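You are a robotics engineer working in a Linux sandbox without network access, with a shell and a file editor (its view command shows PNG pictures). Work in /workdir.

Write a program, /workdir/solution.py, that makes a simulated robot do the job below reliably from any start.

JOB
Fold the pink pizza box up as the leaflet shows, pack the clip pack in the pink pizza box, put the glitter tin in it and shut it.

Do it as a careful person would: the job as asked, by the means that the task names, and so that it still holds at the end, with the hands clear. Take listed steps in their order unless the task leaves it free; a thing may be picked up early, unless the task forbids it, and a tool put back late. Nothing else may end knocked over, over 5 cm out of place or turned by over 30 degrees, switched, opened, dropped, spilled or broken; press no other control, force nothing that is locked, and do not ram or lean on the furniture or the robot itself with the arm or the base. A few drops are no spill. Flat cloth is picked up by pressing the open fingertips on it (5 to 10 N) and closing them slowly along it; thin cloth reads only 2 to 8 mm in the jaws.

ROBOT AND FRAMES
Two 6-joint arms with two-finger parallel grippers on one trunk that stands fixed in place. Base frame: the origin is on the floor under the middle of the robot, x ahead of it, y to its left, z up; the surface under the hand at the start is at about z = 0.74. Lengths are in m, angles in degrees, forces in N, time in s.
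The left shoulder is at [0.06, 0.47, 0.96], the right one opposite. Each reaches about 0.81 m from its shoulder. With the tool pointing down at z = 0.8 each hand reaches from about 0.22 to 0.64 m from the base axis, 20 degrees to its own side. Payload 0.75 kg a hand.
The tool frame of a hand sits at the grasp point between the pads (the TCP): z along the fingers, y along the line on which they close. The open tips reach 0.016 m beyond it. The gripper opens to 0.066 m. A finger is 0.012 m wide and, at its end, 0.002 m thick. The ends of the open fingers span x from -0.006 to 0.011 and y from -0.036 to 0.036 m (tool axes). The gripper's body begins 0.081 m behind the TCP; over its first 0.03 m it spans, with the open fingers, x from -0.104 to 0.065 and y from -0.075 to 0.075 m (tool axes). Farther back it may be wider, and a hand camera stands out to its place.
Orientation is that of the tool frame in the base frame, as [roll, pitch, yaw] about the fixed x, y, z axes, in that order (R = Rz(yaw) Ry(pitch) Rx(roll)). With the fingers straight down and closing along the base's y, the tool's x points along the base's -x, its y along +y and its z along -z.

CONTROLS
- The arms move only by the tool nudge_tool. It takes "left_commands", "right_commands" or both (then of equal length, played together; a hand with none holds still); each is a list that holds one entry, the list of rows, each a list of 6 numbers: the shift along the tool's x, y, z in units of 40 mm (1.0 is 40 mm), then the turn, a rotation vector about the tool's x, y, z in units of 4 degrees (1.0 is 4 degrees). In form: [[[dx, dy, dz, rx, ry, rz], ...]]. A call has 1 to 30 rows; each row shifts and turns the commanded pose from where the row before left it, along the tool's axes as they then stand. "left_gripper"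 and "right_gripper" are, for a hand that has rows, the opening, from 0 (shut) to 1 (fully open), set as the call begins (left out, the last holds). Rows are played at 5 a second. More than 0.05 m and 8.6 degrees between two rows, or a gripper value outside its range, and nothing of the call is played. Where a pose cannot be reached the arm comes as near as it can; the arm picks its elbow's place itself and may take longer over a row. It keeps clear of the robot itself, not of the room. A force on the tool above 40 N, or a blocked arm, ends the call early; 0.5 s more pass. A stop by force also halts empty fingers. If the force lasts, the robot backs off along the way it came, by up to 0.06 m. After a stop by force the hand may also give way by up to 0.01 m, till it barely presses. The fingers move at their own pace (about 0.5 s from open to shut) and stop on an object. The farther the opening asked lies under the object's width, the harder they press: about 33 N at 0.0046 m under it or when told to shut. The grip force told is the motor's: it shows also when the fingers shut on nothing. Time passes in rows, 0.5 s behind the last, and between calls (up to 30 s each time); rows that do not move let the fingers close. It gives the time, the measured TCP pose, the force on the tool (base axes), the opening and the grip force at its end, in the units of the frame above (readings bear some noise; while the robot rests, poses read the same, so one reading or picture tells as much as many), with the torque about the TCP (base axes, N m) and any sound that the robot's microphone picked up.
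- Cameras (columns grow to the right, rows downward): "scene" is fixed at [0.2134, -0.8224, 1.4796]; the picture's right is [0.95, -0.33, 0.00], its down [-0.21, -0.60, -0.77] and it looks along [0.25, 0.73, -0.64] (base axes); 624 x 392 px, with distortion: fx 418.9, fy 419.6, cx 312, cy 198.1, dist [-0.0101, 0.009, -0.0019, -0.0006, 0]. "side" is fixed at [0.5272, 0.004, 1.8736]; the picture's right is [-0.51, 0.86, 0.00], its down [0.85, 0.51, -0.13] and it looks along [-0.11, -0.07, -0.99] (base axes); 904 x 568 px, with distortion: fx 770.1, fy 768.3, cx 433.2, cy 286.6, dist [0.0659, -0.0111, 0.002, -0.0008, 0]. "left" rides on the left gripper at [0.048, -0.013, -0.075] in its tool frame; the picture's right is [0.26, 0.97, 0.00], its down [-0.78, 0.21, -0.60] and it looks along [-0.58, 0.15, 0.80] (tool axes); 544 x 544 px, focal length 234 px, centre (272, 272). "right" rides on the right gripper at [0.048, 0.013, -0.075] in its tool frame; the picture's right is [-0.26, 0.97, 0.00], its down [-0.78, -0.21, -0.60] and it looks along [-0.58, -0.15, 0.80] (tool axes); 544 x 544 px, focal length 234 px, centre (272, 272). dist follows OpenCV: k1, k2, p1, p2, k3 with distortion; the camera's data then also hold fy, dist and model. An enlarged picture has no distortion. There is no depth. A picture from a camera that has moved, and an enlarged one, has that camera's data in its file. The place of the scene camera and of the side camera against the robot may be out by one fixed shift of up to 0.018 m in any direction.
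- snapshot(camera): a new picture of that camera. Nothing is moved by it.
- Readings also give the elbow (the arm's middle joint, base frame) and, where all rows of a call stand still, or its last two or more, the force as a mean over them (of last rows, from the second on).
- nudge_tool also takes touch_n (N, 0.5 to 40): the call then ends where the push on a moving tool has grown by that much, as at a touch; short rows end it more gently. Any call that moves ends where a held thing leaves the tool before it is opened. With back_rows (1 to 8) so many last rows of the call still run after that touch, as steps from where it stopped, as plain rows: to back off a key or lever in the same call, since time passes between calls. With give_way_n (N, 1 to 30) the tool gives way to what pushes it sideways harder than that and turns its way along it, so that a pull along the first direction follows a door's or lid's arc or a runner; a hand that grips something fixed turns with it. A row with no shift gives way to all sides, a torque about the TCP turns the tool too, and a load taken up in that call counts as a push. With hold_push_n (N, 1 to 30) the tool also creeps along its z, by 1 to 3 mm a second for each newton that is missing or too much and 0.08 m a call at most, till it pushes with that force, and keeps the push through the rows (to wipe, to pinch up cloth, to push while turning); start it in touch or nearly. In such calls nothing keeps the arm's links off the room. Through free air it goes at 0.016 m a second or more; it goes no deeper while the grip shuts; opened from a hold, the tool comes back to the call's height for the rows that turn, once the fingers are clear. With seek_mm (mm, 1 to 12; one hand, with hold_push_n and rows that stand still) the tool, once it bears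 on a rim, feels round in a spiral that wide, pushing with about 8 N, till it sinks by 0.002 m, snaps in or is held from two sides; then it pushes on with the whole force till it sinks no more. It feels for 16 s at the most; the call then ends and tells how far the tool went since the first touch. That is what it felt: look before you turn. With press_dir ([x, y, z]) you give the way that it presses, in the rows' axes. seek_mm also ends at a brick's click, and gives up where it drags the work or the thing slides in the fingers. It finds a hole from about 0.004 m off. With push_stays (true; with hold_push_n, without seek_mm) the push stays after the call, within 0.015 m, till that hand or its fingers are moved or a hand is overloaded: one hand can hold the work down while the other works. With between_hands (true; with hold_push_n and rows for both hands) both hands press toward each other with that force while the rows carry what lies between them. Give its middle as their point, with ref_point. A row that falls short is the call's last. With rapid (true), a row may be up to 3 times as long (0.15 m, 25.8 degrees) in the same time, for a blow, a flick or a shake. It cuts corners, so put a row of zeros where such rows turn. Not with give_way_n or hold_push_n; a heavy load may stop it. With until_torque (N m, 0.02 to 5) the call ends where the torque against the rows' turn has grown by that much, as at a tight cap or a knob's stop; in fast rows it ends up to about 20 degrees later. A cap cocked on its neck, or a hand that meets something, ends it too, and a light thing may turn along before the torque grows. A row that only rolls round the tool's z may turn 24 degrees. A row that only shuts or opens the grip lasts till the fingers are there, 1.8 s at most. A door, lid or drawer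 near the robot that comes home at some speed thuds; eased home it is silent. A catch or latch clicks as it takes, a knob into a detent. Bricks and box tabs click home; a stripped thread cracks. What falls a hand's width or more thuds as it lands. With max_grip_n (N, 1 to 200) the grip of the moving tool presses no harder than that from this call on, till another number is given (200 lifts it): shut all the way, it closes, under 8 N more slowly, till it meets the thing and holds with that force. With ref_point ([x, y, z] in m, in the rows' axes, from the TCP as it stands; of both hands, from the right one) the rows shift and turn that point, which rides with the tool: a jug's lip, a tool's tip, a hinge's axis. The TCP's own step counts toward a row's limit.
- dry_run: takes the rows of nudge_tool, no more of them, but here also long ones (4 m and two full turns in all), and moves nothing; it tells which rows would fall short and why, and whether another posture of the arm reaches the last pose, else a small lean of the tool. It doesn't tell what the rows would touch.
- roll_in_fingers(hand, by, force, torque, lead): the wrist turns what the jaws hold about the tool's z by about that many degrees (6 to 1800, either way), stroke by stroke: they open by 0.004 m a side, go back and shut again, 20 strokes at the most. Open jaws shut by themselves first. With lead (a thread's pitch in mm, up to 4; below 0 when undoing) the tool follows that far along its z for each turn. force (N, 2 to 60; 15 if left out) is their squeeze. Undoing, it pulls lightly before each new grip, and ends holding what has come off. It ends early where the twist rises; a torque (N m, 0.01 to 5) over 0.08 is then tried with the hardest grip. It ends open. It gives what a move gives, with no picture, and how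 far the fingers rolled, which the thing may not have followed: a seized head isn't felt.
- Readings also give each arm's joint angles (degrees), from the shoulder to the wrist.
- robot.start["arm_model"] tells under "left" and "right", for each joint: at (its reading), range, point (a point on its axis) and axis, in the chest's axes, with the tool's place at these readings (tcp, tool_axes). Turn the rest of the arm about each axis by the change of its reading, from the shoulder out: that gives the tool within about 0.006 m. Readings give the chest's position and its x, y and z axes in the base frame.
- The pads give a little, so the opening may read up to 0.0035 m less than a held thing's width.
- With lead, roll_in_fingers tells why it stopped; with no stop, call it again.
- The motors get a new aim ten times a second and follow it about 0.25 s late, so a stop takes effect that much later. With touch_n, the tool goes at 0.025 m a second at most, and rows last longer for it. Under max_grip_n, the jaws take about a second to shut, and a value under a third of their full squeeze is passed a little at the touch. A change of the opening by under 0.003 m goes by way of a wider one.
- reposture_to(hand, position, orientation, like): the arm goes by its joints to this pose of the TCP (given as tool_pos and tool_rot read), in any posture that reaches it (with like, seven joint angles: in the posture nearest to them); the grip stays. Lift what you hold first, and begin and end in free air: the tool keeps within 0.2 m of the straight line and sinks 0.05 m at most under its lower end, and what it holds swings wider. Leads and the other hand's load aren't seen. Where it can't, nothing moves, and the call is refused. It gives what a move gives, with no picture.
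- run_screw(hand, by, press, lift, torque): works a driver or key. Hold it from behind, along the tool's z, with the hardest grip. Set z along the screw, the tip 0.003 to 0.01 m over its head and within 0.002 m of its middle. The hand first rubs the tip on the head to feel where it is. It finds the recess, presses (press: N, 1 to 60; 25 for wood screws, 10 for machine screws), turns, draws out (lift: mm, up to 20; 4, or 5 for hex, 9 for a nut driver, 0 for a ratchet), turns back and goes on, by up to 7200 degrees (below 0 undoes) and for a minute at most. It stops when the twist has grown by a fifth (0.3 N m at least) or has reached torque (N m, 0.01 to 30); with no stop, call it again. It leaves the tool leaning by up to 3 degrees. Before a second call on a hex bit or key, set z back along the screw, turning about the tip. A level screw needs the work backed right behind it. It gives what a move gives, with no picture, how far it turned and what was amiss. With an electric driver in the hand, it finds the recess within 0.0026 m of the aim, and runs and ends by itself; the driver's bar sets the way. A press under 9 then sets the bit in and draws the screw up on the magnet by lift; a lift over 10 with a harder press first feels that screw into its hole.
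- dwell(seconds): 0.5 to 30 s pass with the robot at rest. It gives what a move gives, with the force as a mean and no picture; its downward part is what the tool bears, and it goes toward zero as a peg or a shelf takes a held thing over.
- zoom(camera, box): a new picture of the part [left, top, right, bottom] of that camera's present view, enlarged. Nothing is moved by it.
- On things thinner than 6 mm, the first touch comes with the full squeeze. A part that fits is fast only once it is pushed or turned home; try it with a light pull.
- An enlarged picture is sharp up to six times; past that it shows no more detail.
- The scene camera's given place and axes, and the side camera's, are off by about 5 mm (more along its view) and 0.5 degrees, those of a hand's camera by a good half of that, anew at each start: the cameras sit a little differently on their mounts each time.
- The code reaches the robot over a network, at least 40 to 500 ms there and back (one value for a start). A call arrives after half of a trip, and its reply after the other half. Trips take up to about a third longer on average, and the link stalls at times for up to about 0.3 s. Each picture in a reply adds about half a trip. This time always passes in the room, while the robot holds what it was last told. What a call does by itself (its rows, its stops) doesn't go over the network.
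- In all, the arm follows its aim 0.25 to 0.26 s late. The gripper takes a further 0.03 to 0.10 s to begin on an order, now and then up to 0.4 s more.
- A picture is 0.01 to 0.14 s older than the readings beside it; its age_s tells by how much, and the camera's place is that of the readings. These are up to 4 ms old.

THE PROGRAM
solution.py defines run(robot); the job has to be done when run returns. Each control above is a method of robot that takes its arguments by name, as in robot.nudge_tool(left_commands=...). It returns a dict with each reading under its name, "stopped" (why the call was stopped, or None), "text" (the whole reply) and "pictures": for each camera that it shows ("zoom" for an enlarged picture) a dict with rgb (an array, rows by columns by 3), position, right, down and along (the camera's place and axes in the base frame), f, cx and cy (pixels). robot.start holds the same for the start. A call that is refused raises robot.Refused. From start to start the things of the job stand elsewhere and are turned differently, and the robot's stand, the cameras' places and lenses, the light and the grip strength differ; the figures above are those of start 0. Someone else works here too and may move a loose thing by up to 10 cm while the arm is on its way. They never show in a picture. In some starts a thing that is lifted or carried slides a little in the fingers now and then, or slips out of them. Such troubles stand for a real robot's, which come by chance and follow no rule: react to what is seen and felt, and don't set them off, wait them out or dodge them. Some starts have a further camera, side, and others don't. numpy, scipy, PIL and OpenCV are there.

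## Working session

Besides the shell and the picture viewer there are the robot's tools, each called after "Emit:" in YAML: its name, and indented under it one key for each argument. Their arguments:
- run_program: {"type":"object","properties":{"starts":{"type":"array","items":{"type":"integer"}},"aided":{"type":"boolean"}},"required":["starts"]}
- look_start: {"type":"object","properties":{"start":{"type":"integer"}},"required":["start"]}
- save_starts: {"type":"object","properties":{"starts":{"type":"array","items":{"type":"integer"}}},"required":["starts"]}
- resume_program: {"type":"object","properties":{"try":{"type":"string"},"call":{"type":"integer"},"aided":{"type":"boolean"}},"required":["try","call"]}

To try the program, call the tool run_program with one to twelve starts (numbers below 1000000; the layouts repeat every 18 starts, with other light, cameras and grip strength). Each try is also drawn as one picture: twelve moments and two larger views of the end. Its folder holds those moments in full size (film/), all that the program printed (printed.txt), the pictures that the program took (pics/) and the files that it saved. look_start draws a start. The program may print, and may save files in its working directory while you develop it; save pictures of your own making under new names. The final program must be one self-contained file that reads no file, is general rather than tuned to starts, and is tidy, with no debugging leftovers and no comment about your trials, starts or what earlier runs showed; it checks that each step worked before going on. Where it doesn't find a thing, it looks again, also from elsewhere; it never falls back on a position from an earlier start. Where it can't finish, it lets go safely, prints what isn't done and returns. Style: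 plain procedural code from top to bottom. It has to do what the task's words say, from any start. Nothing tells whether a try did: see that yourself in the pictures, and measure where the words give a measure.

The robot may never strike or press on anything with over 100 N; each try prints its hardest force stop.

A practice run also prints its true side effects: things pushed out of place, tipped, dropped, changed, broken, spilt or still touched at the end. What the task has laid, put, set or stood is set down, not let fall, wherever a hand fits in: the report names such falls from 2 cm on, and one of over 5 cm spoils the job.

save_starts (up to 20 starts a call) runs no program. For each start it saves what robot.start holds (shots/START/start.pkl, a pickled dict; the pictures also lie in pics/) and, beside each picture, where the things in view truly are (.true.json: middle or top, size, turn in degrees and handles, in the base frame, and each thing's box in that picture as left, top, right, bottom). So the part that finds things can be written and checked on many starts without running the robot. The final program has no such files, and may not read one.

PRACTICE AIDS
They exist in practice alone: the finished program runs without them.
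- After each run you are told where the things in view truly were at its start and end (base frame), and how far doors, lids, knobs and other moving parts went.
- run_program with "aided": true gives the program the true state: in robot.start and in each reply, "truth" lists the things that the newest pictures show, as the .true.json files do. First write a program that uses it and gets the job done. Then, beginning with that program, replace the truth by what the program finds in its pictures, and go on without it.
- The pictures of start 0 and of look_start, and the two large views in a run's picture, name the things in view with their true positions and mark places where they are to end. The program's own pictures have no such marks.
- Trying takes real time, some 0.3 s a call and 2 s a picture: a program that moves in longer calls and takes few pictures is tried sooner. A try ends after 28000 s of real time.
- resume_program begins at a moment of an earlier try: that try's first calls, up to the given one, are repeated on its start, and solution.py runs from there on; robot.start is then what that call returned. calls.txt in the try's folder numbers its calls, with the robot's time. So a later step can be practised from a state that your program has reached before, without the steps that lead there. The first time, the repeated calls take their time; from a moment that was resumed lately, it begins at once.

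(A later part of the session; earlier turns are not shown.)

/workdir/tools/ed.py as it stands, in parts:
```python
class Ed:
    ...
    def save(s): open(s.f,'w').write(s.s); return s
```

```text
truly, parts that move: pink pizza box back wall turns from 90 (shut) to 0 (open) degrees: -0 at the start, -3 to 90.6 on the way, 90.2 at the end; pink pizza box right side turns from 90 (shut) to 0 (open) degrees: 0 at the start, 0 to 160.5 on the way, 90.2 at the end; pink pizza box left side turns from 90 (shut) to 0 (open) degrees: 0 at the start, 0 to 148.3 on the way, 90.7 at the end; pink pizza box right back ear turns from 90 (shut) to 0 (open) degrees: 0 at the start, -76.6 to 168.9 on the way, 89.7 at the end; pink pizza box front wall turns from 90 (shut) to 0 (open) degrees: -0 at the start, -0.3 to 90.6 on the way, 89.5 at the end; pink pizza box left back ear turns from 90 (shut) to 0 (open) degrees: 0 at the start, -27.3 to 167.8 on the way, 89.7 at the end; pink pizza box wall top turns from 90 (shut) to 0 (open) degrees: -0 at the start, -0.4 to 98 on the way, 81.9 at the end; pink pizza box right front ear turns from 90 (shut) to 0 (open) degrees: -0 at the start, -76.6 to 171.5 on the way, 89.6 at the end
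The box is folded, packed and shut.

start 335: the program ran to its end; ended at 769 s after 588 calls; force stops 2, the hardest at 44 N; side effects: none; picture: runs/049_start335/film.png
truly, at the start (base frame, m): pink pizza box middle [0.309, -0.148, 0.741], turned -179.0 degrees; clip pack middle [0.384, 0.26, 0.754], turned -49.0 degrees; pink pizza box inside top [0.309, -0.15, 0.743], turned -179.0 degrees; glitter tin middle [0.284, 0.185, 0.754], turned -63.0 degrees; pink pizza box left side middle [0.435, -0.145, 0.741], turned to 0.0 degrees (shut 90.0, open 0.0); goods tray middle [0.34, 0.227, 0.745], turned -53.0 degrees; pink pizza box left back ear middle [0.437, -0.276, 0.741], turned to 0.0 degrees (shut 90.0, open 0.0); pink pizza box back wall middle [0.311, -0.279, 0.741], turned to -0.0 degrees (shut 90.0, open 0.0); pink pizza box left front ear middle [0.432, -0.013, 0.741], turned to -0.0 degrees (shut 90.0, open 0.0); pink pizza box front wall middle [0.306, -0.017, 0.741], turned to -0.0 degrees (shut 90.0, open 0.0); pink pizza box wall top middle [0.305, 0.011, 0.741], turned to -0.0 degrees (shut 90.0, open 0.0); pink pizza box right side middle [0.182, -0.151, 0.741], turned to 0.0 degrees (shut 90.0, open 0.0); pink pizza box inner wall middle [0.305, 0.038, 0.741], turned to 0.0 degrees (shut 90.0, open 0.0); box leaflet middle [0.636, -0.301, 0.873], turned -95.0 degrees; pink pizza box right back ear middle [0.186, -0.281, 0.741], turned to 0.0 degrees (shut 90.0, open 0.0); pink pizza box right front ear middle [0.18, -0.018, 0.741], turned to -0.0 degrees (shut 90.0, open 0.0)
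truly, at the end (base frame, m): pink pizza box middle [0.408, -0.093, 0.741], turned -178.0 degrees; clip pack middle [0.366, -0.09, 0.753], turned -179.0 degrees; pink pizza box inside top [0.408, -0.095, 0.743], turned -178.0 degrees; glitter tin middle [0.452, -0.057, 0.753], turned 14.0 degrees; goods tray middle [0.34, 0.227, 0.745], turned -53.0 degrees; pink pizza box wall top middle [0.405, 0.01, 0.791], turned to 81.9 degrees (shut 90.0, open 0.0); pink pizza box right front ear middle [0.333, 0.008, 0.766], turned to 89.6 degrees (shut 90.0, open 0.0); pink pizza box front wall middle [0.405, 0.013, 0.766], turned to 89.5 degrees (shut 90.0, open 0.0); pink pizza box inner wall middle [0.405, 0.006, 0.767], turned to 97.2 degrees (shut 90.0, open 0.0); pink pizza box lid flap middle [0.405, 0.003, 0.764], turned to 88.8 degrees (shut 90.0, open 0.0); pink pizza box right back ear middle [0.337, -0.199, 0.766], turned to 89.8 degrees (shut 90.0, open 0.0); pink pizza box back wall middle [0.411, -0.2, 0.766], turned to 90.3 degrees (shut 90.0, open 0.0); pink pizza box left front ear middle [0.478, 0.012, 0.766], turned to 89.6 degrees (shut 90.0, open 0.0); pink pizza box left back ear middle [0.485, -0.195, 0.766], turned to 89.8 degrees (shut 90.0, open 0.0); pink pizza box lid middle [0.408, -0.098, 0.787], turned to 91.5 degrees (shut 90.0, open 0.0); pink pizza box right side middle [0.307, -0.096, 0.766], turned to 90.6 degrees (shut 90.0, open 0.0)
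truly, parts that move: pink pizza box left side turns from 90 (shut) to 0 (open) degrees: 0 at the start, 0 to 148.7 on the way, 89.7 at the end; pink pizza box left back ear turns from 90 (shut) to 0 (open) degrees: 0 at the start, -27.9 to 166.2 on the way, 89.8 at the end; pink pizza box back wall turns from 90 (shut) to 0 (open) degrees: -0 at the start, -3 to 90.6 on the way, 90.3 at the end; pink pizza box left front ear turns from 90 (shut) to 0 (open) degrees: -0 at the start, -27.7 to 167.3 on the way, 89.6 at the end; pink pizza box front wall turns from 90 (shut) to 0 (open) degrees: -0 at the start, -0.8 to 90.6 on the way, 89.5 at the end; pink pizza box wall top turns from 90 (shut) to 0 (open) degrees: -0 at the start, -0.5 to 97.3 on the way, 81.9 at the end; pink pizza box right side turns from 90 (shut) to 0 (open) degrees: 0 at the start, 0 to 159.3 on the way, 90.6 at the end; pink pizza box inner wall turns from 90 (shut) to 0 (open) degrees: 0 at the start, 0 to 109 on the way, 97.2 at the end
The box is folded, packed and shut.
```

View /workdir/runs/049_start324/film.png

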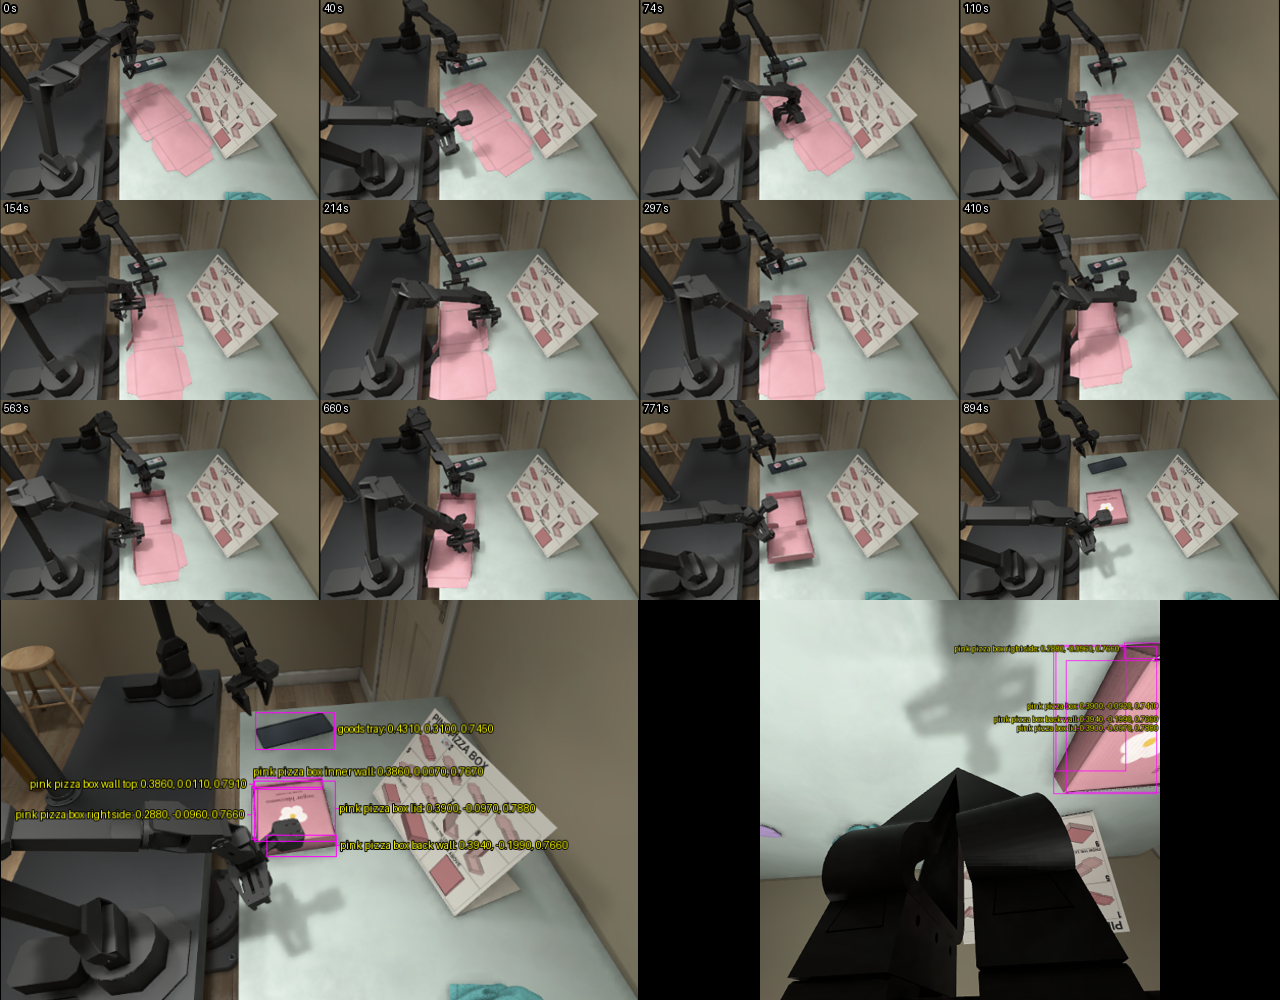

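```bash
cd /workdir; ls runs/049_start324/pics | grep png | tail -24 | tr '\n' ' '; echo; ls runs/049_start333/pics | grep png | tail -24 | tr '\n' ' '; echo; ls runs/049_start324/film; tail -100 runs/049_start324/calls.txt | cut -c1-150 | head -75
```

```text
485_right.png 498_right.png 510_right.png 514_right.png 524_right.png 533_right.png 544_right.png 546_right.png 548_right.png 553_right.png 565_right.png 575_left.png 577_left.png 579_left.png 588_left.png 591_left.png 593_left.png 595_left.png 607_left.png 609_left.png 611_left.png 620_left.png 623_left.png 653_left.png 
480_right.png 494_right.png 507_right.png 511_right.png 521_right.png 531_right.png 543_right.png 545_right.png 547_right.png 551_right.png 563_right.png 572_left.png 574_left.png 576_left.png 585_left.png 588_left.png 590_left.png 593_left.png 601_left.png 603_left.png 605_left.png 614_left.png 617_left.png 647_left.png 
00_0s.png
01_40s.png
02_74s.png
03_110s.png
04_154s.png
05_214s.png
06_297s.png
07_410s.png
08_563s.png
09_660s.png
10_771s.png
11_894s.png
500 734.3 s snapshot
501 736.5 s reposture_to
502 739.3 s nudge_tool
503 741.8 s nudge_tool
504 744.2 s nudge_tool
505 745.1 s nudge_tool
506 749.9 s nudge_tool
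507 751.4 s nudge_tool
508 755.4 s nudge_tool
509 756.3 s nudge_tool
510 758.2 s reposture_to
511 759.7 s nudge_tool
512 760.0 s snapshot
513 761.7 s nudge_tool
514 762.6 s nudge_tool
515 763.8 s nudge_tool
516 764.9 s nudge_tool
517 766.0 s nudge_tool
518 767.4 s nudge_tool
519 769.3 s reposture_to
520 770.7 s nudge_tool
521 770.9 s snapshot
522 773.2 s reposture_to
523 773.4 s snapshot
524 778.2 s reposture_to
525 778.5 s snapshot
526 781.8 s nudge_tool
527 783.6 s nudge_tool
528 785.1 s nudge_tool
529 789.7 s nudge_tool
530 791.6 s nudge_tool
531 792.7 s nudge_tool
532 793.8 s nudge_tool
533 795.2 s nudge_tool
534 795.4 s snapshot
535 797.2 s nudge_tool
536 799.0 s reposture_to
537 799.2 s snapshot
538 801.5 s reposture_to
539 801.7 s snapshot
540 804.0 s reposture_to
541 804.2 s snapshot
542 807.3 s nudge_tool
543 809.0 s nudge_tool
544 811.4 s nudge_tool
545 812.5 s nudge_tool
546 814.1 s nudge_tool
547 816.5 s reposture_to
548 817.7 s nudge_tool
549 818.9 s reposture_to
550 820.1 s reposture_to
551 821.6 s nudge_tool
552 821.8 s snapshot
553 824.1 s reposture_to
554 824.3 s snapshot
555 826.6 s reposture_to
556 826.8 s snapshot
557 829.9 s nudge_tool
558 831.7 s nudge_tool
559 833.2 s nudge_tool
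560 837.0 s nudge_tool
561 838.9 s nudge_tool
562 839.8 s nudge_tool
563 840.9 s nudge_tool
564 842.2 s nudge_tool
565 842.5 s snapshot
566 844.0 s nudge_tool
567 845.6 s reposture_to
568 845.9 s snapshot
569 848.0 s reposture_to
570 849.9 s nudge_tool
571 850.8 s nudge_tool
572 851.7 s nudge_tool
573 852.9 s nudge_tool
574 854.7 s reposture_to
```

```bash
cd /workdir && python3 - <<'E'
from PIL import Image, ImageDraw
rows=[('324',['595','607','611','623']),('333',['593','601','605','617'])]
W=380
im=Image.new('RGB',(W*4,W*2))
for r,(s,ns) in enumerate(rows):
    for c,n in enumerate(ns):
        p=Image.open(f'runs/049_start{s}/pics/{n}_left.png').convert('RGB').resize((W,W))
        ImageDraw.Draw(p).text((4,4),f'{s} {n}',fill=(255,0,0))
        im.paste(p,(c*W,r*W))
im.save('/tmp/tin.png')
import glob
im=Image.new('RGB',(4*360,3*260))
for k,s in enumerate(range(324,336)):
    p=Image.open(sorted(glob.glob(f'runs/049_start{s}/pics/*_left.png'))[-1]).convert('RGB').crop((0,0,544,393)).resize((360,260))
    ImageDraw.Draw(p).text((4,4),str(s),fill=(255,0,0))
    im.paste(p,(k%4*360,k//4*260))
im.save('/tmp/ends.png')
E
```

```text
(no output)
```

View /tmp/tin.png

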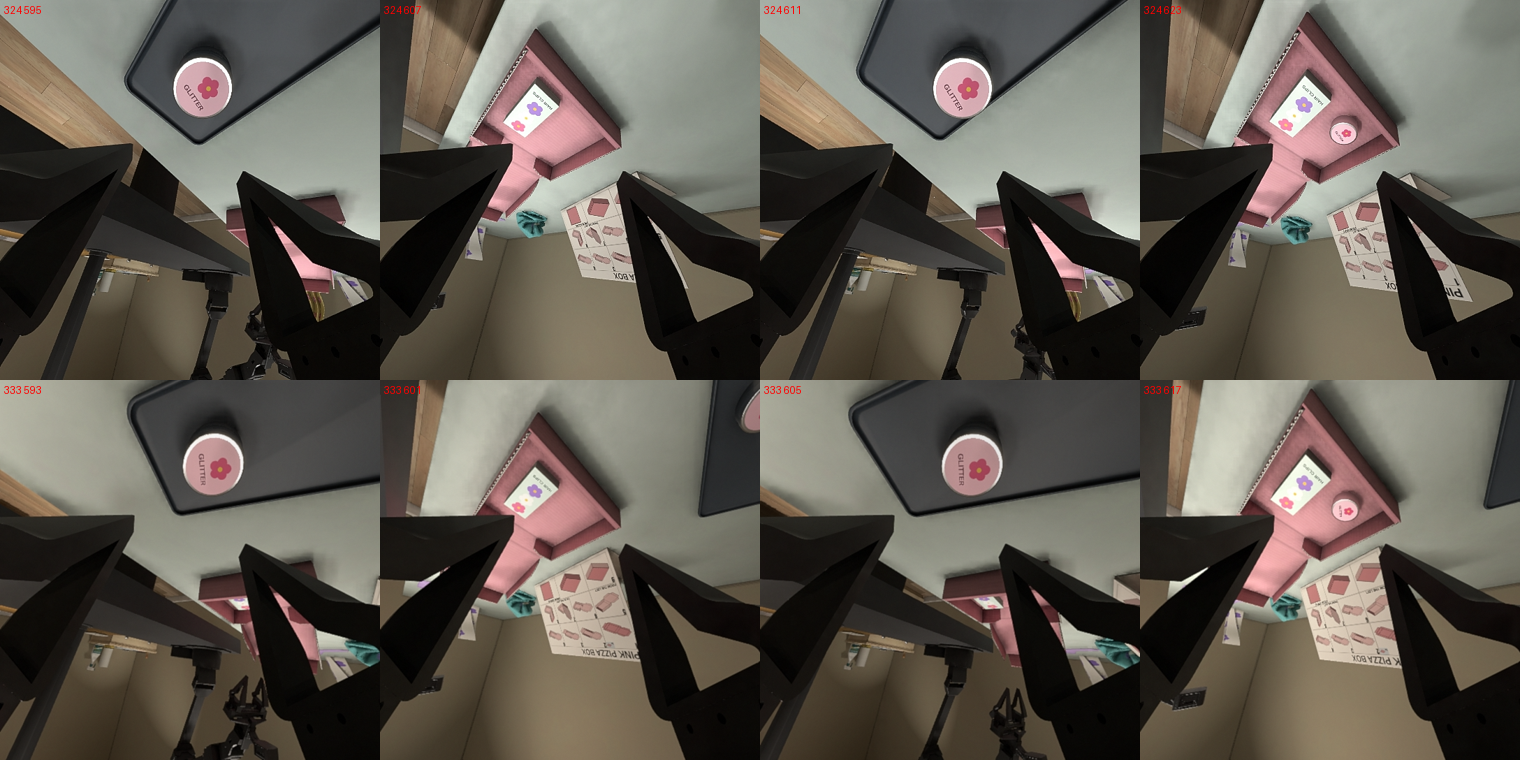

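View /tmp/ends.png

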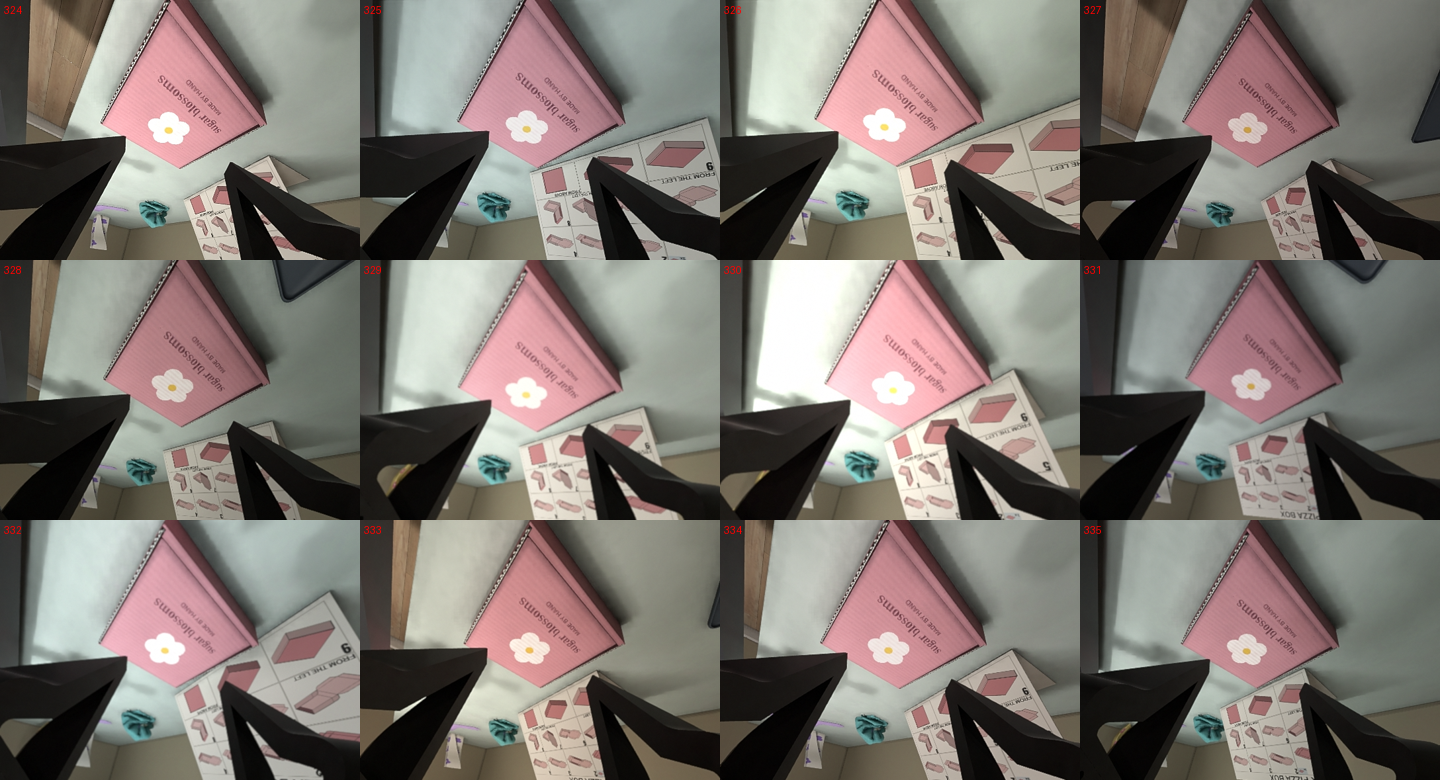

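Emit:
run_program:
  starts: [336,337,338,339,340,341,71234,150007,402911,583020,777001,918273]

```text
start 336: the program ran to its end; ended at 903 s after 548 calls; force stops 3, the hardest at 42 N; side effects: none; picture: runs/050_start336/film.png
truly, at the start (base frame, m): pink pizza box middle [0.384, -0.129, 0.741], turned 151.0 degrees; clip pack middle [0.544, 0.258, 0.754], turned -33.0 degrees; pink pizza box inside top [0.383, -0.131, 0.743], turned 151.0 degrees; glitter tin middle [0.469, 0.159, 0.754], turned -47.0 degrees; pink pizza box right side middle [0.274, -0.068, 0.741], turned to 0.0 degrees (shut 90.0, open 0.0); pink pizza box back wall middle [0.32, -0.244, 0.741], turned to -0.0 degrees (shut 90.0, open 0.0); pink pizza box front wall middle [0.448, -0.015, 0.741], turned to -0.0 degrees (shut 90.0, open 0.0); pink pizza box right back ear middle [0.21, -0.182, 0.741], turned to 0.0 degrees (shut 90.0, open 0.0); pink pizza box right front ear middle [0.339, 0.048, 0.741], turned to 0.0 degrees (shut 90.0, open 0.0); pink pizza box wall top middle [0.462, 0.01, 0.741], turned to -0.0 degrees (shut 90.0, open 0.0); pink pizza box left side middle [0.494, -0.191, 0.741], turned to 0.0 degrees (shut 90.0, open 0.0); pink pizza box inner wall middle [0.475, 0.033, 0.741], turned to 0.0 degrees (shut 90.0, open 0.0); pink pizza box left back ear middle [0.43, -0.305, 0.741], turned to 0.0 degrees (shut 90.0, open 0.0); pink pizza box left front ear middle [0.558, -0.075, 0.741], turned to -0.0 degrees (shut 90.0, open 0.0); pink pizza box lid middle [0.258, -0.354, 0.741], turned to -0.0 degrees (shut 90.0, open 0.0); goods tray middle [0.511, 0.214, 0.745], turned -37.0 degrees
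truly, at the end (base frame, m): pink pizza box middle [0.395, -0.087, 0.741], turned -177.0 degrees; clip pack middle [0.352, -0.084, 0.753], turned -178.0 degrees; glitter tin middle [0.432, -0.048, 0.753], turned 28.0 degrees; pink pizza box wall top middle [0.39, 0.017, 0.791], turned to 82.6 degrees (shut 90.0, open 0.0); pink pizza box right front ear middle [0.318, 0.013, 0.766], turned to 89.6 degrees (shut 90.0, open 0.0); pink pizza box front wall middle [0.39, 0.02, 0.766], turned to 89.5 degrees (shut 90.0, open 0.0); pink pizza box inner wall middle [0.39, 0.013, 0.767], turned to 96.5 degrees (shut 90.0, open 0.0); pink pizza box lid flap middle [0.39, 0.009, 0.765], turned to 88.8 degrees (shut 90.0, open 0.0); goods tray middle [0.511, 0.215, 0.745], turned -37.0 degrees; pink pizza box right back ear middle [0.326, -0.193, 0.766], turned to 91.0 degrees (shut 90.0, open 0.0); pink pizza box left front ear middle [0.463, 0.02, 0.766], turned to 89.6 degrees (shut 90.0, open 0.0); pink pizza box back wall middle [0.4, -0.193, 0.766], turned to 90.0 degrees (shut 90.0, open 0.0); pink pizza box left back ear middle [0.474, -0.186, 0.766], turned to 89.6 degrees (shut 90.0, open 0.0); pink pizza box lid middle [0.395, -0.092, 0.788], turned to 91.5 degrees (shut 90.0, open 0.0); pink pizza box right side middle [0.293, -0.091, 0.766], turned to 89.5 degrees (shut 90.0, open 0.0); pink pizza box right lid wing middle [0.299, -0.093, 0.768], turned to 91.4 degrees (shut 90.0, open 0.0)
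truly, parts that move: pink pizza box right side turns from 90 (shut) to 0 (open) degrees: 0 at the start, 0 to 153 on the way, 89.5 at the end; pink pizza box back wall turns from 90 (shut) to 0 (open) degrees: -0 at the start, -0.3 to 90.7 on the way, 90 at the end; pink pizza box front wall turns from 90 (shut) to 0 (open) degrees: -0 at the start, -0.4 to 90.6 on the way, 89.5 at the end; pink pizza box right back ear turns from 90 (shut) to 0 (open) degrees: 0 at the start, -50.8 to 172 on the way, 91 at the end; pink pizza box right front ear turns from 90 (shut) to 0 (open) degrees: 0 at the start, -50.8 to 171.9 on the way, 89.6 at the end; pink pizza box wall top turns from 90 (shut) to 0 (open) degrees: -0 at the start, -0.8 to 98.3 on the way, 82.6 at the end; pink pizza box left side turns from 90 (shut) to 0 (open) degrees: 0 at the start, 0 to 148.2 on the way, 89.5 at the end; pink pizza box inner wall turns from 90 (shut) to 0 (open) degrees: 0 at the start, 0 to 108.4 on the way, 96.5 at the end
The box is folded, packed and shut.

start 337: the program ran to its end; ended at 828 s after 539 calls; force stops 2, the hardest at 41 N; side effects: none; picture: runs/050_start337/film.png
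truly, at the start (base frame, m): pink pizza box middle [0.315, -0.176, 0.741], turned -169.0 degrees; clip pack middle [0.421, 0.137, 0.754], turned -143.0 degrees; pink pizza box inside top [0.315, -0.178, 0.743], turned -169.0 degrees; glitter tin middle [0.352, 0.241, 0.754], turned -157.0 degrees; pink pizza box left side middle [0.439, -0.152, 0.741], turned to 0.0 degrees (shut 90.0, open 0.0); goods tray middle [0.391, 0.183, 0.745], turned -147.0 degrees; pink pizza box back wall middle [0.341, -0.305, 0.741], turned to -0.0 degrees (shut 90.0, open 0.0); pink pizza box left back ear middle [0.464, -0.28, 0.741], turned to 0.0 degrees (shut 90.0, open 0.0); pink pizza box front wall middle [0.289, -0.048, 0.741], turned to -0.0 degrees (shut 90.0, open 0.0); pink pizza box left front ear middle [0.412, -0.022, 0.741], turned to -0.0 degrees (shut 90.0, open 0.0); pink pizza box wall top middle [0.284, -0.02, 0.741], turned to -0.0 degrees (shut 90.0, open 0.0); pink pizza box right side middle [0.191, -0.201, 0.741], turned to 0.0 degrees (shut 90.0, open 0.0); pink pizza box inner wall middle [0.278, 0.006, 0.741], turned to 0.0 degrees (shut 90.0, open 0.0); pink pizza box right back ear middle [0.217, -0.329, 0.741], turned to 0.0 degrees (shut 90.0, open 0.0); pink pizza box right front ear middle [0.165, -0.071, 0.741], turned to -0.0 degrees (shut 90.0, open 0.0); pink pizza box lid middle [0.365, -0.429, 0.741], turned to 0.0 degrees (shut 90.0, open 0.0)
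truly, at the end (base frame, m): pink pizza box middle [0.392, -0.093, 0.741], turned -178.0 degrees; clip pack middle [0.35, -0.09, 0.753], turned -178.0 degrees; glitter tin middle [0.437, -0.06, 0.753], turned -79.0 degrees; goods tray middle [0.391, 0.183, 0.745], turned -147.0 degrees; pink pizza box wall top middle [0.388, 0.01, 0.791], turned to 81.1 degrees (shut 90.0, open 0.0); pink pizza box right front ear middle [0.317, 0.007, 0.765], turned to 89.6 degrees (shut 90.0, open 0.0); pink pizza box front wall middle [0.388, 0.013, 0.766], turned to 89.5 degrees (shut 90.0, open 0.0); pink pizza box inner wall middle [0.388, 0.006, 0.767], turned to 98.0 degrees (shut 90.0, open 0.0); pink pizza box lid flap middle [0.389, 0.003, 0.764], turned to 88.6 degrees (shut 90.0, open 0.0); pink pizza box back wall middle [0.396, -0.2, 0.766], turned to 90.1 degrees (shut 90.0, open 0.0); pink pizza box left front ear middle [0.46, 0.013, 0.766], turned to 89.6 degrees (shut 90.0, open 0.0); pink pizza box left back ear middle [0.47, -0.194, 0.766], turned to 89.7 degrees (shut 90.0, open 0.0); pink pizza box lid middle [0.392, -0.098, 0.787], turned to 91.7 degrees (shut 90.0, open 0.0); pink pizza box right side middle [0.291, -0.097, 0.766], turned to 91.2 degrees (shut 90.0, open 0.0); pink pizza box right lid wing middle [0.297, -0.099, 0.768], turned to 94.6 degrees (shut 90.0, open 0.0); pink pizza box left lid wing middle [0.489, -0.092, 0.768], turned to 90.1 degrees (shut 90.0, open 0.0)
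truly, parts that move: pink pizza box left side turns from 90 (shut) to 0 (open) degrees: 0 at the start, 0 to 147.9 on the way, 90 at the end; pink pizza box back wall turns from 90 (shut) to 0 (open) degrees: -0 at the start, -0.6 to 90.6 on the way, 90.1 at the end; pink pizza box left back ear turns from 90 (shut) to 0 (open) degrees: 0 at the start, -27.8 to 167.1 on the way, 89.7 at the end; pink pizza box front wall turns from 90 (shut) to 0 (open) degrees: -0 at the start, -0.3 to 90.7 on the way, 89.5 at the end; pink pizza box left front ear turns from 90 (shut) to 0 (open) degrees: -0 at the start, -27.7 to 167.9 on the way, 89.6 at the end; pink pizza box wall top turns from 90 (shut) to 0 (open) degrees: -0 at the start, -0.3 to 98.6 on the way, 81.1 at the end; pink pizza box right side turns from 90 (shut) to 0 (open) degrees: 0 at the start, 0 to 150.9 on the way, 91.2 at the end; pink pizza box inner wall turns from 90 (shut) to 0 (open) degrees: 0 at the start, 0 to 109.7 on the way, 98 at the end
The box is folded, packed and shut.

start 338: the program ran to its end; ended at 899 s after 556 calls; force stops 2, the hardest at 44 N; side effects: none; picture: runs/050_start338/film.png
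truly, at the start (base frame, m): pink pizza box middle [0.344, -0.098, 0.741], turned 172.0 degrees; clip pack middle [0.412, 0.201, 0.754], turned 103.0 degrees; pink pizza box inside top [0.344, -0.1, 0.743], turned 172.0 degrees; glitter tin middle [0.535, 0.221, 0.754], turned 89.0 degrees; pink pizza box left side middle [0.469, -0.116, 0.741], turned to 0.0 degrees (shut 90.0, open 0.0); pink pizza box back wall middle [0.326, -0.228, 0.741], turned to -0.0 degrees (shut 90.0, open 0.0); pink pizza box left back ear middle [0.451, -0.245, 0.741], turned to 0.0 degrees (shut 90.0, open 0.0); pink pizza box front wall middle [0.363, 0.032, 0.741], turned to -0.0 degrees (shut 90.0, open 0.0); pink pizza box right side middle [0.219, -0.081, 0.741], turned to 0.0 degrees (shut 90.0, open 0.0); pink pizza box left front ear middle [0.488, 0.015, 0.741], turned to -0.0 degrees (shut 90.0, open 0.0); pink pizza box right back ear middle [0.201, -0.21, 0.741], turned to 0.0 degrees (shut 90.0, open 0.0); pink pizza box wall top middle [0.366, 0.059, 0.741], turned to -0.0 degrees (shut 90.0, open 0.0); pink pizza box lid middle [0.308, -0.353, 0.741], turned to 0.0 degrees (shut 90.0, open 0.0); pink pizza box inner wall middle [0.37, 0.086, 0.741], turned to 0.0 degrees (shut 90.0, open 0.0); pink pizza box left lid wing middle [0.423, -0.373, 0.741], turned to 0.0 degrees (shut 90.0, open 0.0); pink pizza box right front ear middle [0.238, 0.05, 0.741], turned to -0.0 degrees (shut 90.0, open 0.0)
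truly, at the end (base frame, m): pink pizza box middle [0.395, -0.095, 0.741], turned -177.0 degrees; clip pack middle [0.355, -0.093, 0.753], turned -178.0 degrees; pink pizza box inside top [0.396, -0.096, 0.743], turned -177.0 degrees; glitter tin middle [0.435, -0.059, 0.753], turned 122.0 degrees; goods tray middle [0.466, 0.21, 0.745], turned 99.0 degrees; pink pizza box wall top middle [0.39, 0.009, 0.791], turned to 82.5 degrees (shut 90.0, open 0.0); pink pizza box right front ear middle [0.318, 0.005, 0.766], turned to 89.6 degrees (shut 90.0, open 0.0); pink pizza box front wall middle [0.39, 0.012, 0.766], turned to 89.5 degrees (shut 90.0, open 0.0); pink pizza box right back ear middle [0.326, -0.201, 0.766], turned to 89.6 degrees (shut 90.0, open 0.0); pink pizza box inner wall middle [0.391, 0.005, 0.767], turned to 96.5 degrees (shut 90.0, open 0.0); pink pizza box lid flap middle [0.391, 0.001, 0.764], turned to 88.5 degrees (shut 90.0, open 0.0); pink pizza box back wall middle [0.401, -0.201, 0.766], turned to 89.9 degrees (shut 90.0, open 0.0); pink pizza box left front ear middle [0.463, 0.012, 0.766], turned to 89.6 degrees (shut 90.0, open 0.0); pink pizza box left back ear middle [0.475, -0.194, 0.766], turned to 89.6 degrees (shut 90.0, open 0.0); pink pizza box lid middle [0.396, -0.1, 0.788], turned to 91.8 degrees (shut 90.0, open 0.0); pink pizza box right side middle [0.294, -0.1, 0.766], turned to 89.6 degrees (shut 90.0, open 0.0)
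truly, parts that move: pink pizza box left side turns from 90 (shut) to 0 (open) degrees: 0 at the start, 0 to 148.2 on the way, 89.5 at the end; pink pizza box back wall turns from 90 (shut) to 0 (open) degrees: -0 at the start, -0.3 to 90.6 on the way, 89.9 at the end; pink pizza box left back ear turns from 90 (shut) to 0 (open) degrees: 0 at the start, -26.8 to 169.8 on the way, 89.6 at the end; pink pizza box front wall turns from 90 (shut) to 0 (open) degrees: -0 at the start, -0.5 to 90.6 on the way, 89.5 at the end; pink pizza box right side turns from 90 (shut) to 0 (open) degrees: 0 at the start, 0 to 151.7 on the way, 89.6 at the end; pink pizza box left front ear turns from 90 (shut) to 0 (open) degrees: -0 at the start, -26.4 to 169 on the way, 89.6 at the end; pink pizza box right back ear turns from 90 (shut) to 0 (open) degrees: 0 at the start, -39.2 to 171.5 on the way, 89.6 at the end; pink pizza box wall top turns from 90 (shut) to 0 (open) degrees: -0 at the start, -0.5 to 98.4 on the way, 82.5 at the end
The box is folded, packed and shut.

start 339: the program ran to its end; ended at 840 s after 567 calls; force stops 0; side effects: none; picture: runs/050_start339/film.png
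truly, at the start (base frame, m): pink pizza box middle [0.416, -0.099, 0.741], turned 167.0 degrees; clip pack middle [0.368, 0.289, 0.754], turned 97.0 degrees; pink pizza box inside top [0.416, -0.1, 0.743], turned 167.0 degrees; glitter tin middle [0.493, 0.296, 0.754], turned 83.0 degrees; pink pizza box right side middle [0.293, -0.07, 0.741], turned to 0.0 degrees (shut 90.0, open 0.0); pink pizza box right front ear middle [0.323, 0.059, 0.741], turned to -0.0 degrees (shut 90.0, open 0.0); pink pizza box right back ear middle [0.264, -0.198, 0.741], turned to 0.0 degrees (shut 90.0, open 0.0); goods tray middle [0.423, 0.292, 0.745], turned 93.0 degrees; pink pizza box inner wall middle [0.458, 0.083, 0.741], turned to 0.0 degrees (shut 90.0, open 0.0); pink pizza box front wall middle [0.446, 0.029, 0.741], turned to -0.0 degrees (shut 90.0, open 0.0); pink pizza box wall top middle [0.452, 0.056, 0.741], turned to -0.0 degrees (shut 90.0, open 0.0); pink pizza box back wall middle [0.387, -0.227, 0.741], turned to -0.0 degrees (shut 90.0, open 0.0); pink pizza box left side middle [0.539, -0.127, 0.741], turned to 0.0 degrees (shut 90.0, open 0.0); pink pizza box right lid wing middle [0.244, -0.327, 0.741], turned to 0.0 degrees (shut 90.0, open 0.0); pink pizza box left front ear middle [0.569, 0.002, 0.741], turned to -0.0 degrees (shut 90.0, open 0.0); pink pizza box lid middle [0.359, -0.349, 0.741], turned to 0.0 degrees (shut 90.0, open 0.0)
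truly, at the end (base frame, m): pink pizza box middle [0.389, -0.097, 0.741], turned -179.0 degrees; clip pack middle [0.344, -0.091, 0.753], turned -179.0 degrees; pink pizza box inside top [0.389, -0.098, 0.743], turned -179.0 degrees; glitter tin middle [0.428, -0.062, 0.753], turned 160.0 degrees; goods tray middle [0.423, 0.292, 0.745], turned 93.0 degrees; pink pizza box wall top middle [0.386, 0.007, 0.791], turned to 81.7 degrees (shut 90.0, open 0.0); pink pizza box front wall middle [0.386, 0.01, 0.766], turned to 89.5 degrees (shut 90.0, open 0.0); pink pizza box inner wall middle [0.386, 0.003, 0.767], turned to 97.3 degrees (shut 90.0, open 0.0); pink pizza box right back ear middle [0.317, -0.202, 0.766], turned to 89.6 degrees (shut 90.0, open 0.0); pink pizza box lid flap middle [0.386, -0.001, 0.765], turned to 88.8 degrees (shut 90.0, open 0.0); pink pizza box back wall middle [0.391, -0.203, 0.766], turned to 89.9 degrees (shut 90.0, open 0.0); pink pizza box left front ear middle [0.459, 0.008, 0.766], turned to 89.6 degrees (shut 90.0, open 0.0); pink pizza box left back ear middle [0.465, -0.198, 0.766], turned to 89.6 degrees (shut 90.0, open 0.0); pink pizza box lid middle [0.389, -0.102, 0.788], turned to 91.5 degrees (shut 90.0, open 0.0); pink pizza box right side middle [0.287, -0.099, 0.766], turned to 89.5 degrees (shut 90.0, open 0.0); pink pizza box right lid wing middle [0.291, -0.101, 0.769], turned to 88.9 degrees (shut 90.0, open 0.0)
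truly, parts that move: pink pizza box right side turns from 90 (shut) to 0 (open) degrees: 0 at the start, 0 to 147.5 on the way, 89.5 at the end; pink pizza box right front ear turns from 90 (shut) to 0 (open) degrees: -0 at the start, -30.6 to 172 on the way, 89.6 at the end; pink pizza box right back ear turns from 90 (shut) to 0 (open) degrees: 0 at the start, -31 to 172 on the way, 89.6 at the end; pink pizza box inner wall turns from 90 (shut) to 0 (open) degrees: 0 at the start, 0 to 109.3 on the way, 97.3 at the end; pink pizza box front wall turns from 90 (shut) to 0 (open) degrees: -0 at the start, -0.5 to 90.6 on the way, 89.5 at the end; pink pizza box wall top turns from 90 (shut) to 0 (open) degrees: -0 at the start, -0.5 to 97.6 on the way, 81.7 at the end; pink pizza box back wall turns from 90 (shut) to 0 (open) degrees: -0 at the start, -3 to 90.6 on the way, 89.9 at the end; pink pizza box left side turns from 90 (shut) to 0 (open) degrees: 0 at the start, 0 to 149.8 on the way, 89.5 at the end
The box is folded, packed and shut.

start 340: the program ran to its end; ended at 728 s after 562 calls; force stops 1, the hardest at 40 N; side effects: none; picture: runs/050_start340/film.png
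truly, at the start (base frame, m): pink pizza box middle [0.259, -0.037, 0.741], turned 179.0 degrees; clip pack middle [0.476, 0.237, 0.754], turned -119.0 degrees; pink pizza box inside top [0.259, -0.039, 0.743], turned 179.0 degrees; glitter tin middle [0.372, 0.306, 0.754], turned -133.0 degrees; pink pizza box left side middle [0.385, -0.04, 0.741], turned to 0.0 degrees (shut 90.0, open 0.0); goods tray middle [0.43, 0.267, 0.745], turned -123.0 degrees; pink pizza box left back ear middle [0.383, -0.17, 0.741], turned to 0.0 degrees (shut 90.0, open 0.0); pink pizza box inner wall middle [0.262, 0.149, 0.741], turned to 0.0 degrees (shut 90.0, open 0.0); pink pizza box left front ear middle [0.387, 0.093, 0.741], turned to -0.0 degrees (shut 90.0, open 0.0); pink pizza box back wall middle [0.257, -0.169, 0.741], turned to -0.0 degrees (shut 90.0, open 0.0); pink pizza box wall top middle [0.262, 0.122, 0.741], turned to -0.0 degrees (shut 90.0, open 0.0); pink pizza box front wall middle [0.261, 0.094, 0.741], turned to -0.0 degrees (shut 90.0, open 0.0); pink pizza box left lid wing middle [0.371, -0.3, 0.741], turned to 0.0 degrees (shut 90.0, open 0.0); pink pizza box lid middle [0.255, -0.295, 0.741], turned to 0.0 degrees (shut 90.0, open 0.0); box leaflet middle [0.695, -0.137, 0.873], turned -84.0 degrees
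truly, at the end (base frame, m): pink pizza box middle [0.392, -0.095, 0.741], turned -176.0 degrees; clip pack middle [0.346, -0.093, 0.753], turned 3.0 degrees; glitter tin middle [0.432, -0.06, 0.753], turned -54.0 degrees; goods tray middle [0.43, 0.267, 0.745], turned -123.0 degrees; pink pizza box wall top middle [0.386, 0.008, 0.791], turned to 82.6 degrees (shut 90.0, open 0.0); pink pizza box right front ear middle [0.314, 0.003, 0.766], turned to 89.6 degrees (shut 90.0, open 0.0); pink pizza box front wall middle [0.386, 0.011, 0.766], turned to 89.5 degrees (shut 90.0, open 0.0); pink pizza box inner wall middle [0.386, 0.004, 0.767], turned to 96.5 degrees (shut 90.0, open 0.0); pink pizza box right back ear middle [0.325, -0.203, 0.766], turned to 89.9 degrees (shut 90.0, open 0.0); pink pizza box lid flap middle [0.386, 0.001, 0.764], turned to 88.9 degrees (shut 90.0, open 0.0); pink pizza box back wall middle [0.399, -0.202, 0.766], turned to 90.4 degrees (shut 90.0, open 0.0); pink pizza box left front ear middle [0.458, 0.012, 0.766], turned to 89.6 degrees (shut 90.0, open 0.0); pink pizza box left back ear middle [0.473, -0.194, 0.766], turned to 89.9 degrees (shut 90.0, open 0.0); pink pizza box lid middle [0.393, -0.1, 0.787], turned to 91.5 degrees (shut 90.0, open 0.0); pink pizza box right side middle [0.291, -0.102, 0.766], turned to 89.4 degrees (shut 90.0, open 0.0); pink pizza box right lid wing middle [0.296, -0.103, 0.768], turned to 90.2 degrees (shut 90.0, open 0.0)
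truly, parts that move: pink pizza box left side turns from 90 (shut) to 0 (open) degrees: 0 at the start, 0 to 148.5 on the way, 90.4 at the end; pink pizza box left back ear turns from 90 (shut) to 0 (open) degrees: 0 at the start, -27.9 to 172 on the way, 89.9 at the end; pink pizza box inner wall turns from 90 (shut) to 0 (open) degrees: 0 at the start, 0 to 109.5 on the way, 96.5 at the end; pink pizza box left front ear turns from 90 (shut) to 0 (open) degrees: -0 at the start, -27.8 to 162.5 on the way, 89.6 at the end; pink pizza box back wall turns from 90 (shut) to 0 (open) degrees: -0 at the start, -3 to 90.6 on the way, 90.4 at the end; pink pizza box wall top turns from 90 (shut) to 0 (open) degrees: -0 at the start, -0.5 to 97.4 on the way, 82.6 at the end; pink pizza box front wall turns from 90 (shut) to 0 (open) degrees: -0 at the start, -0.8 to 90.6 on the way, 89.5 at the end; pink pizza box left lid wing turns from 90 (shut) to 0 (open) degrees: 0 at the start, 0 to 166.6 on the way, 90.1 at the end
The box is folded, packed and shut.

start 341: the program ran to its end; ended at 778 s after 584 calls; force stops 4, the hardest at 40 N; side effects: none; picture: runs/050_start341/film.png
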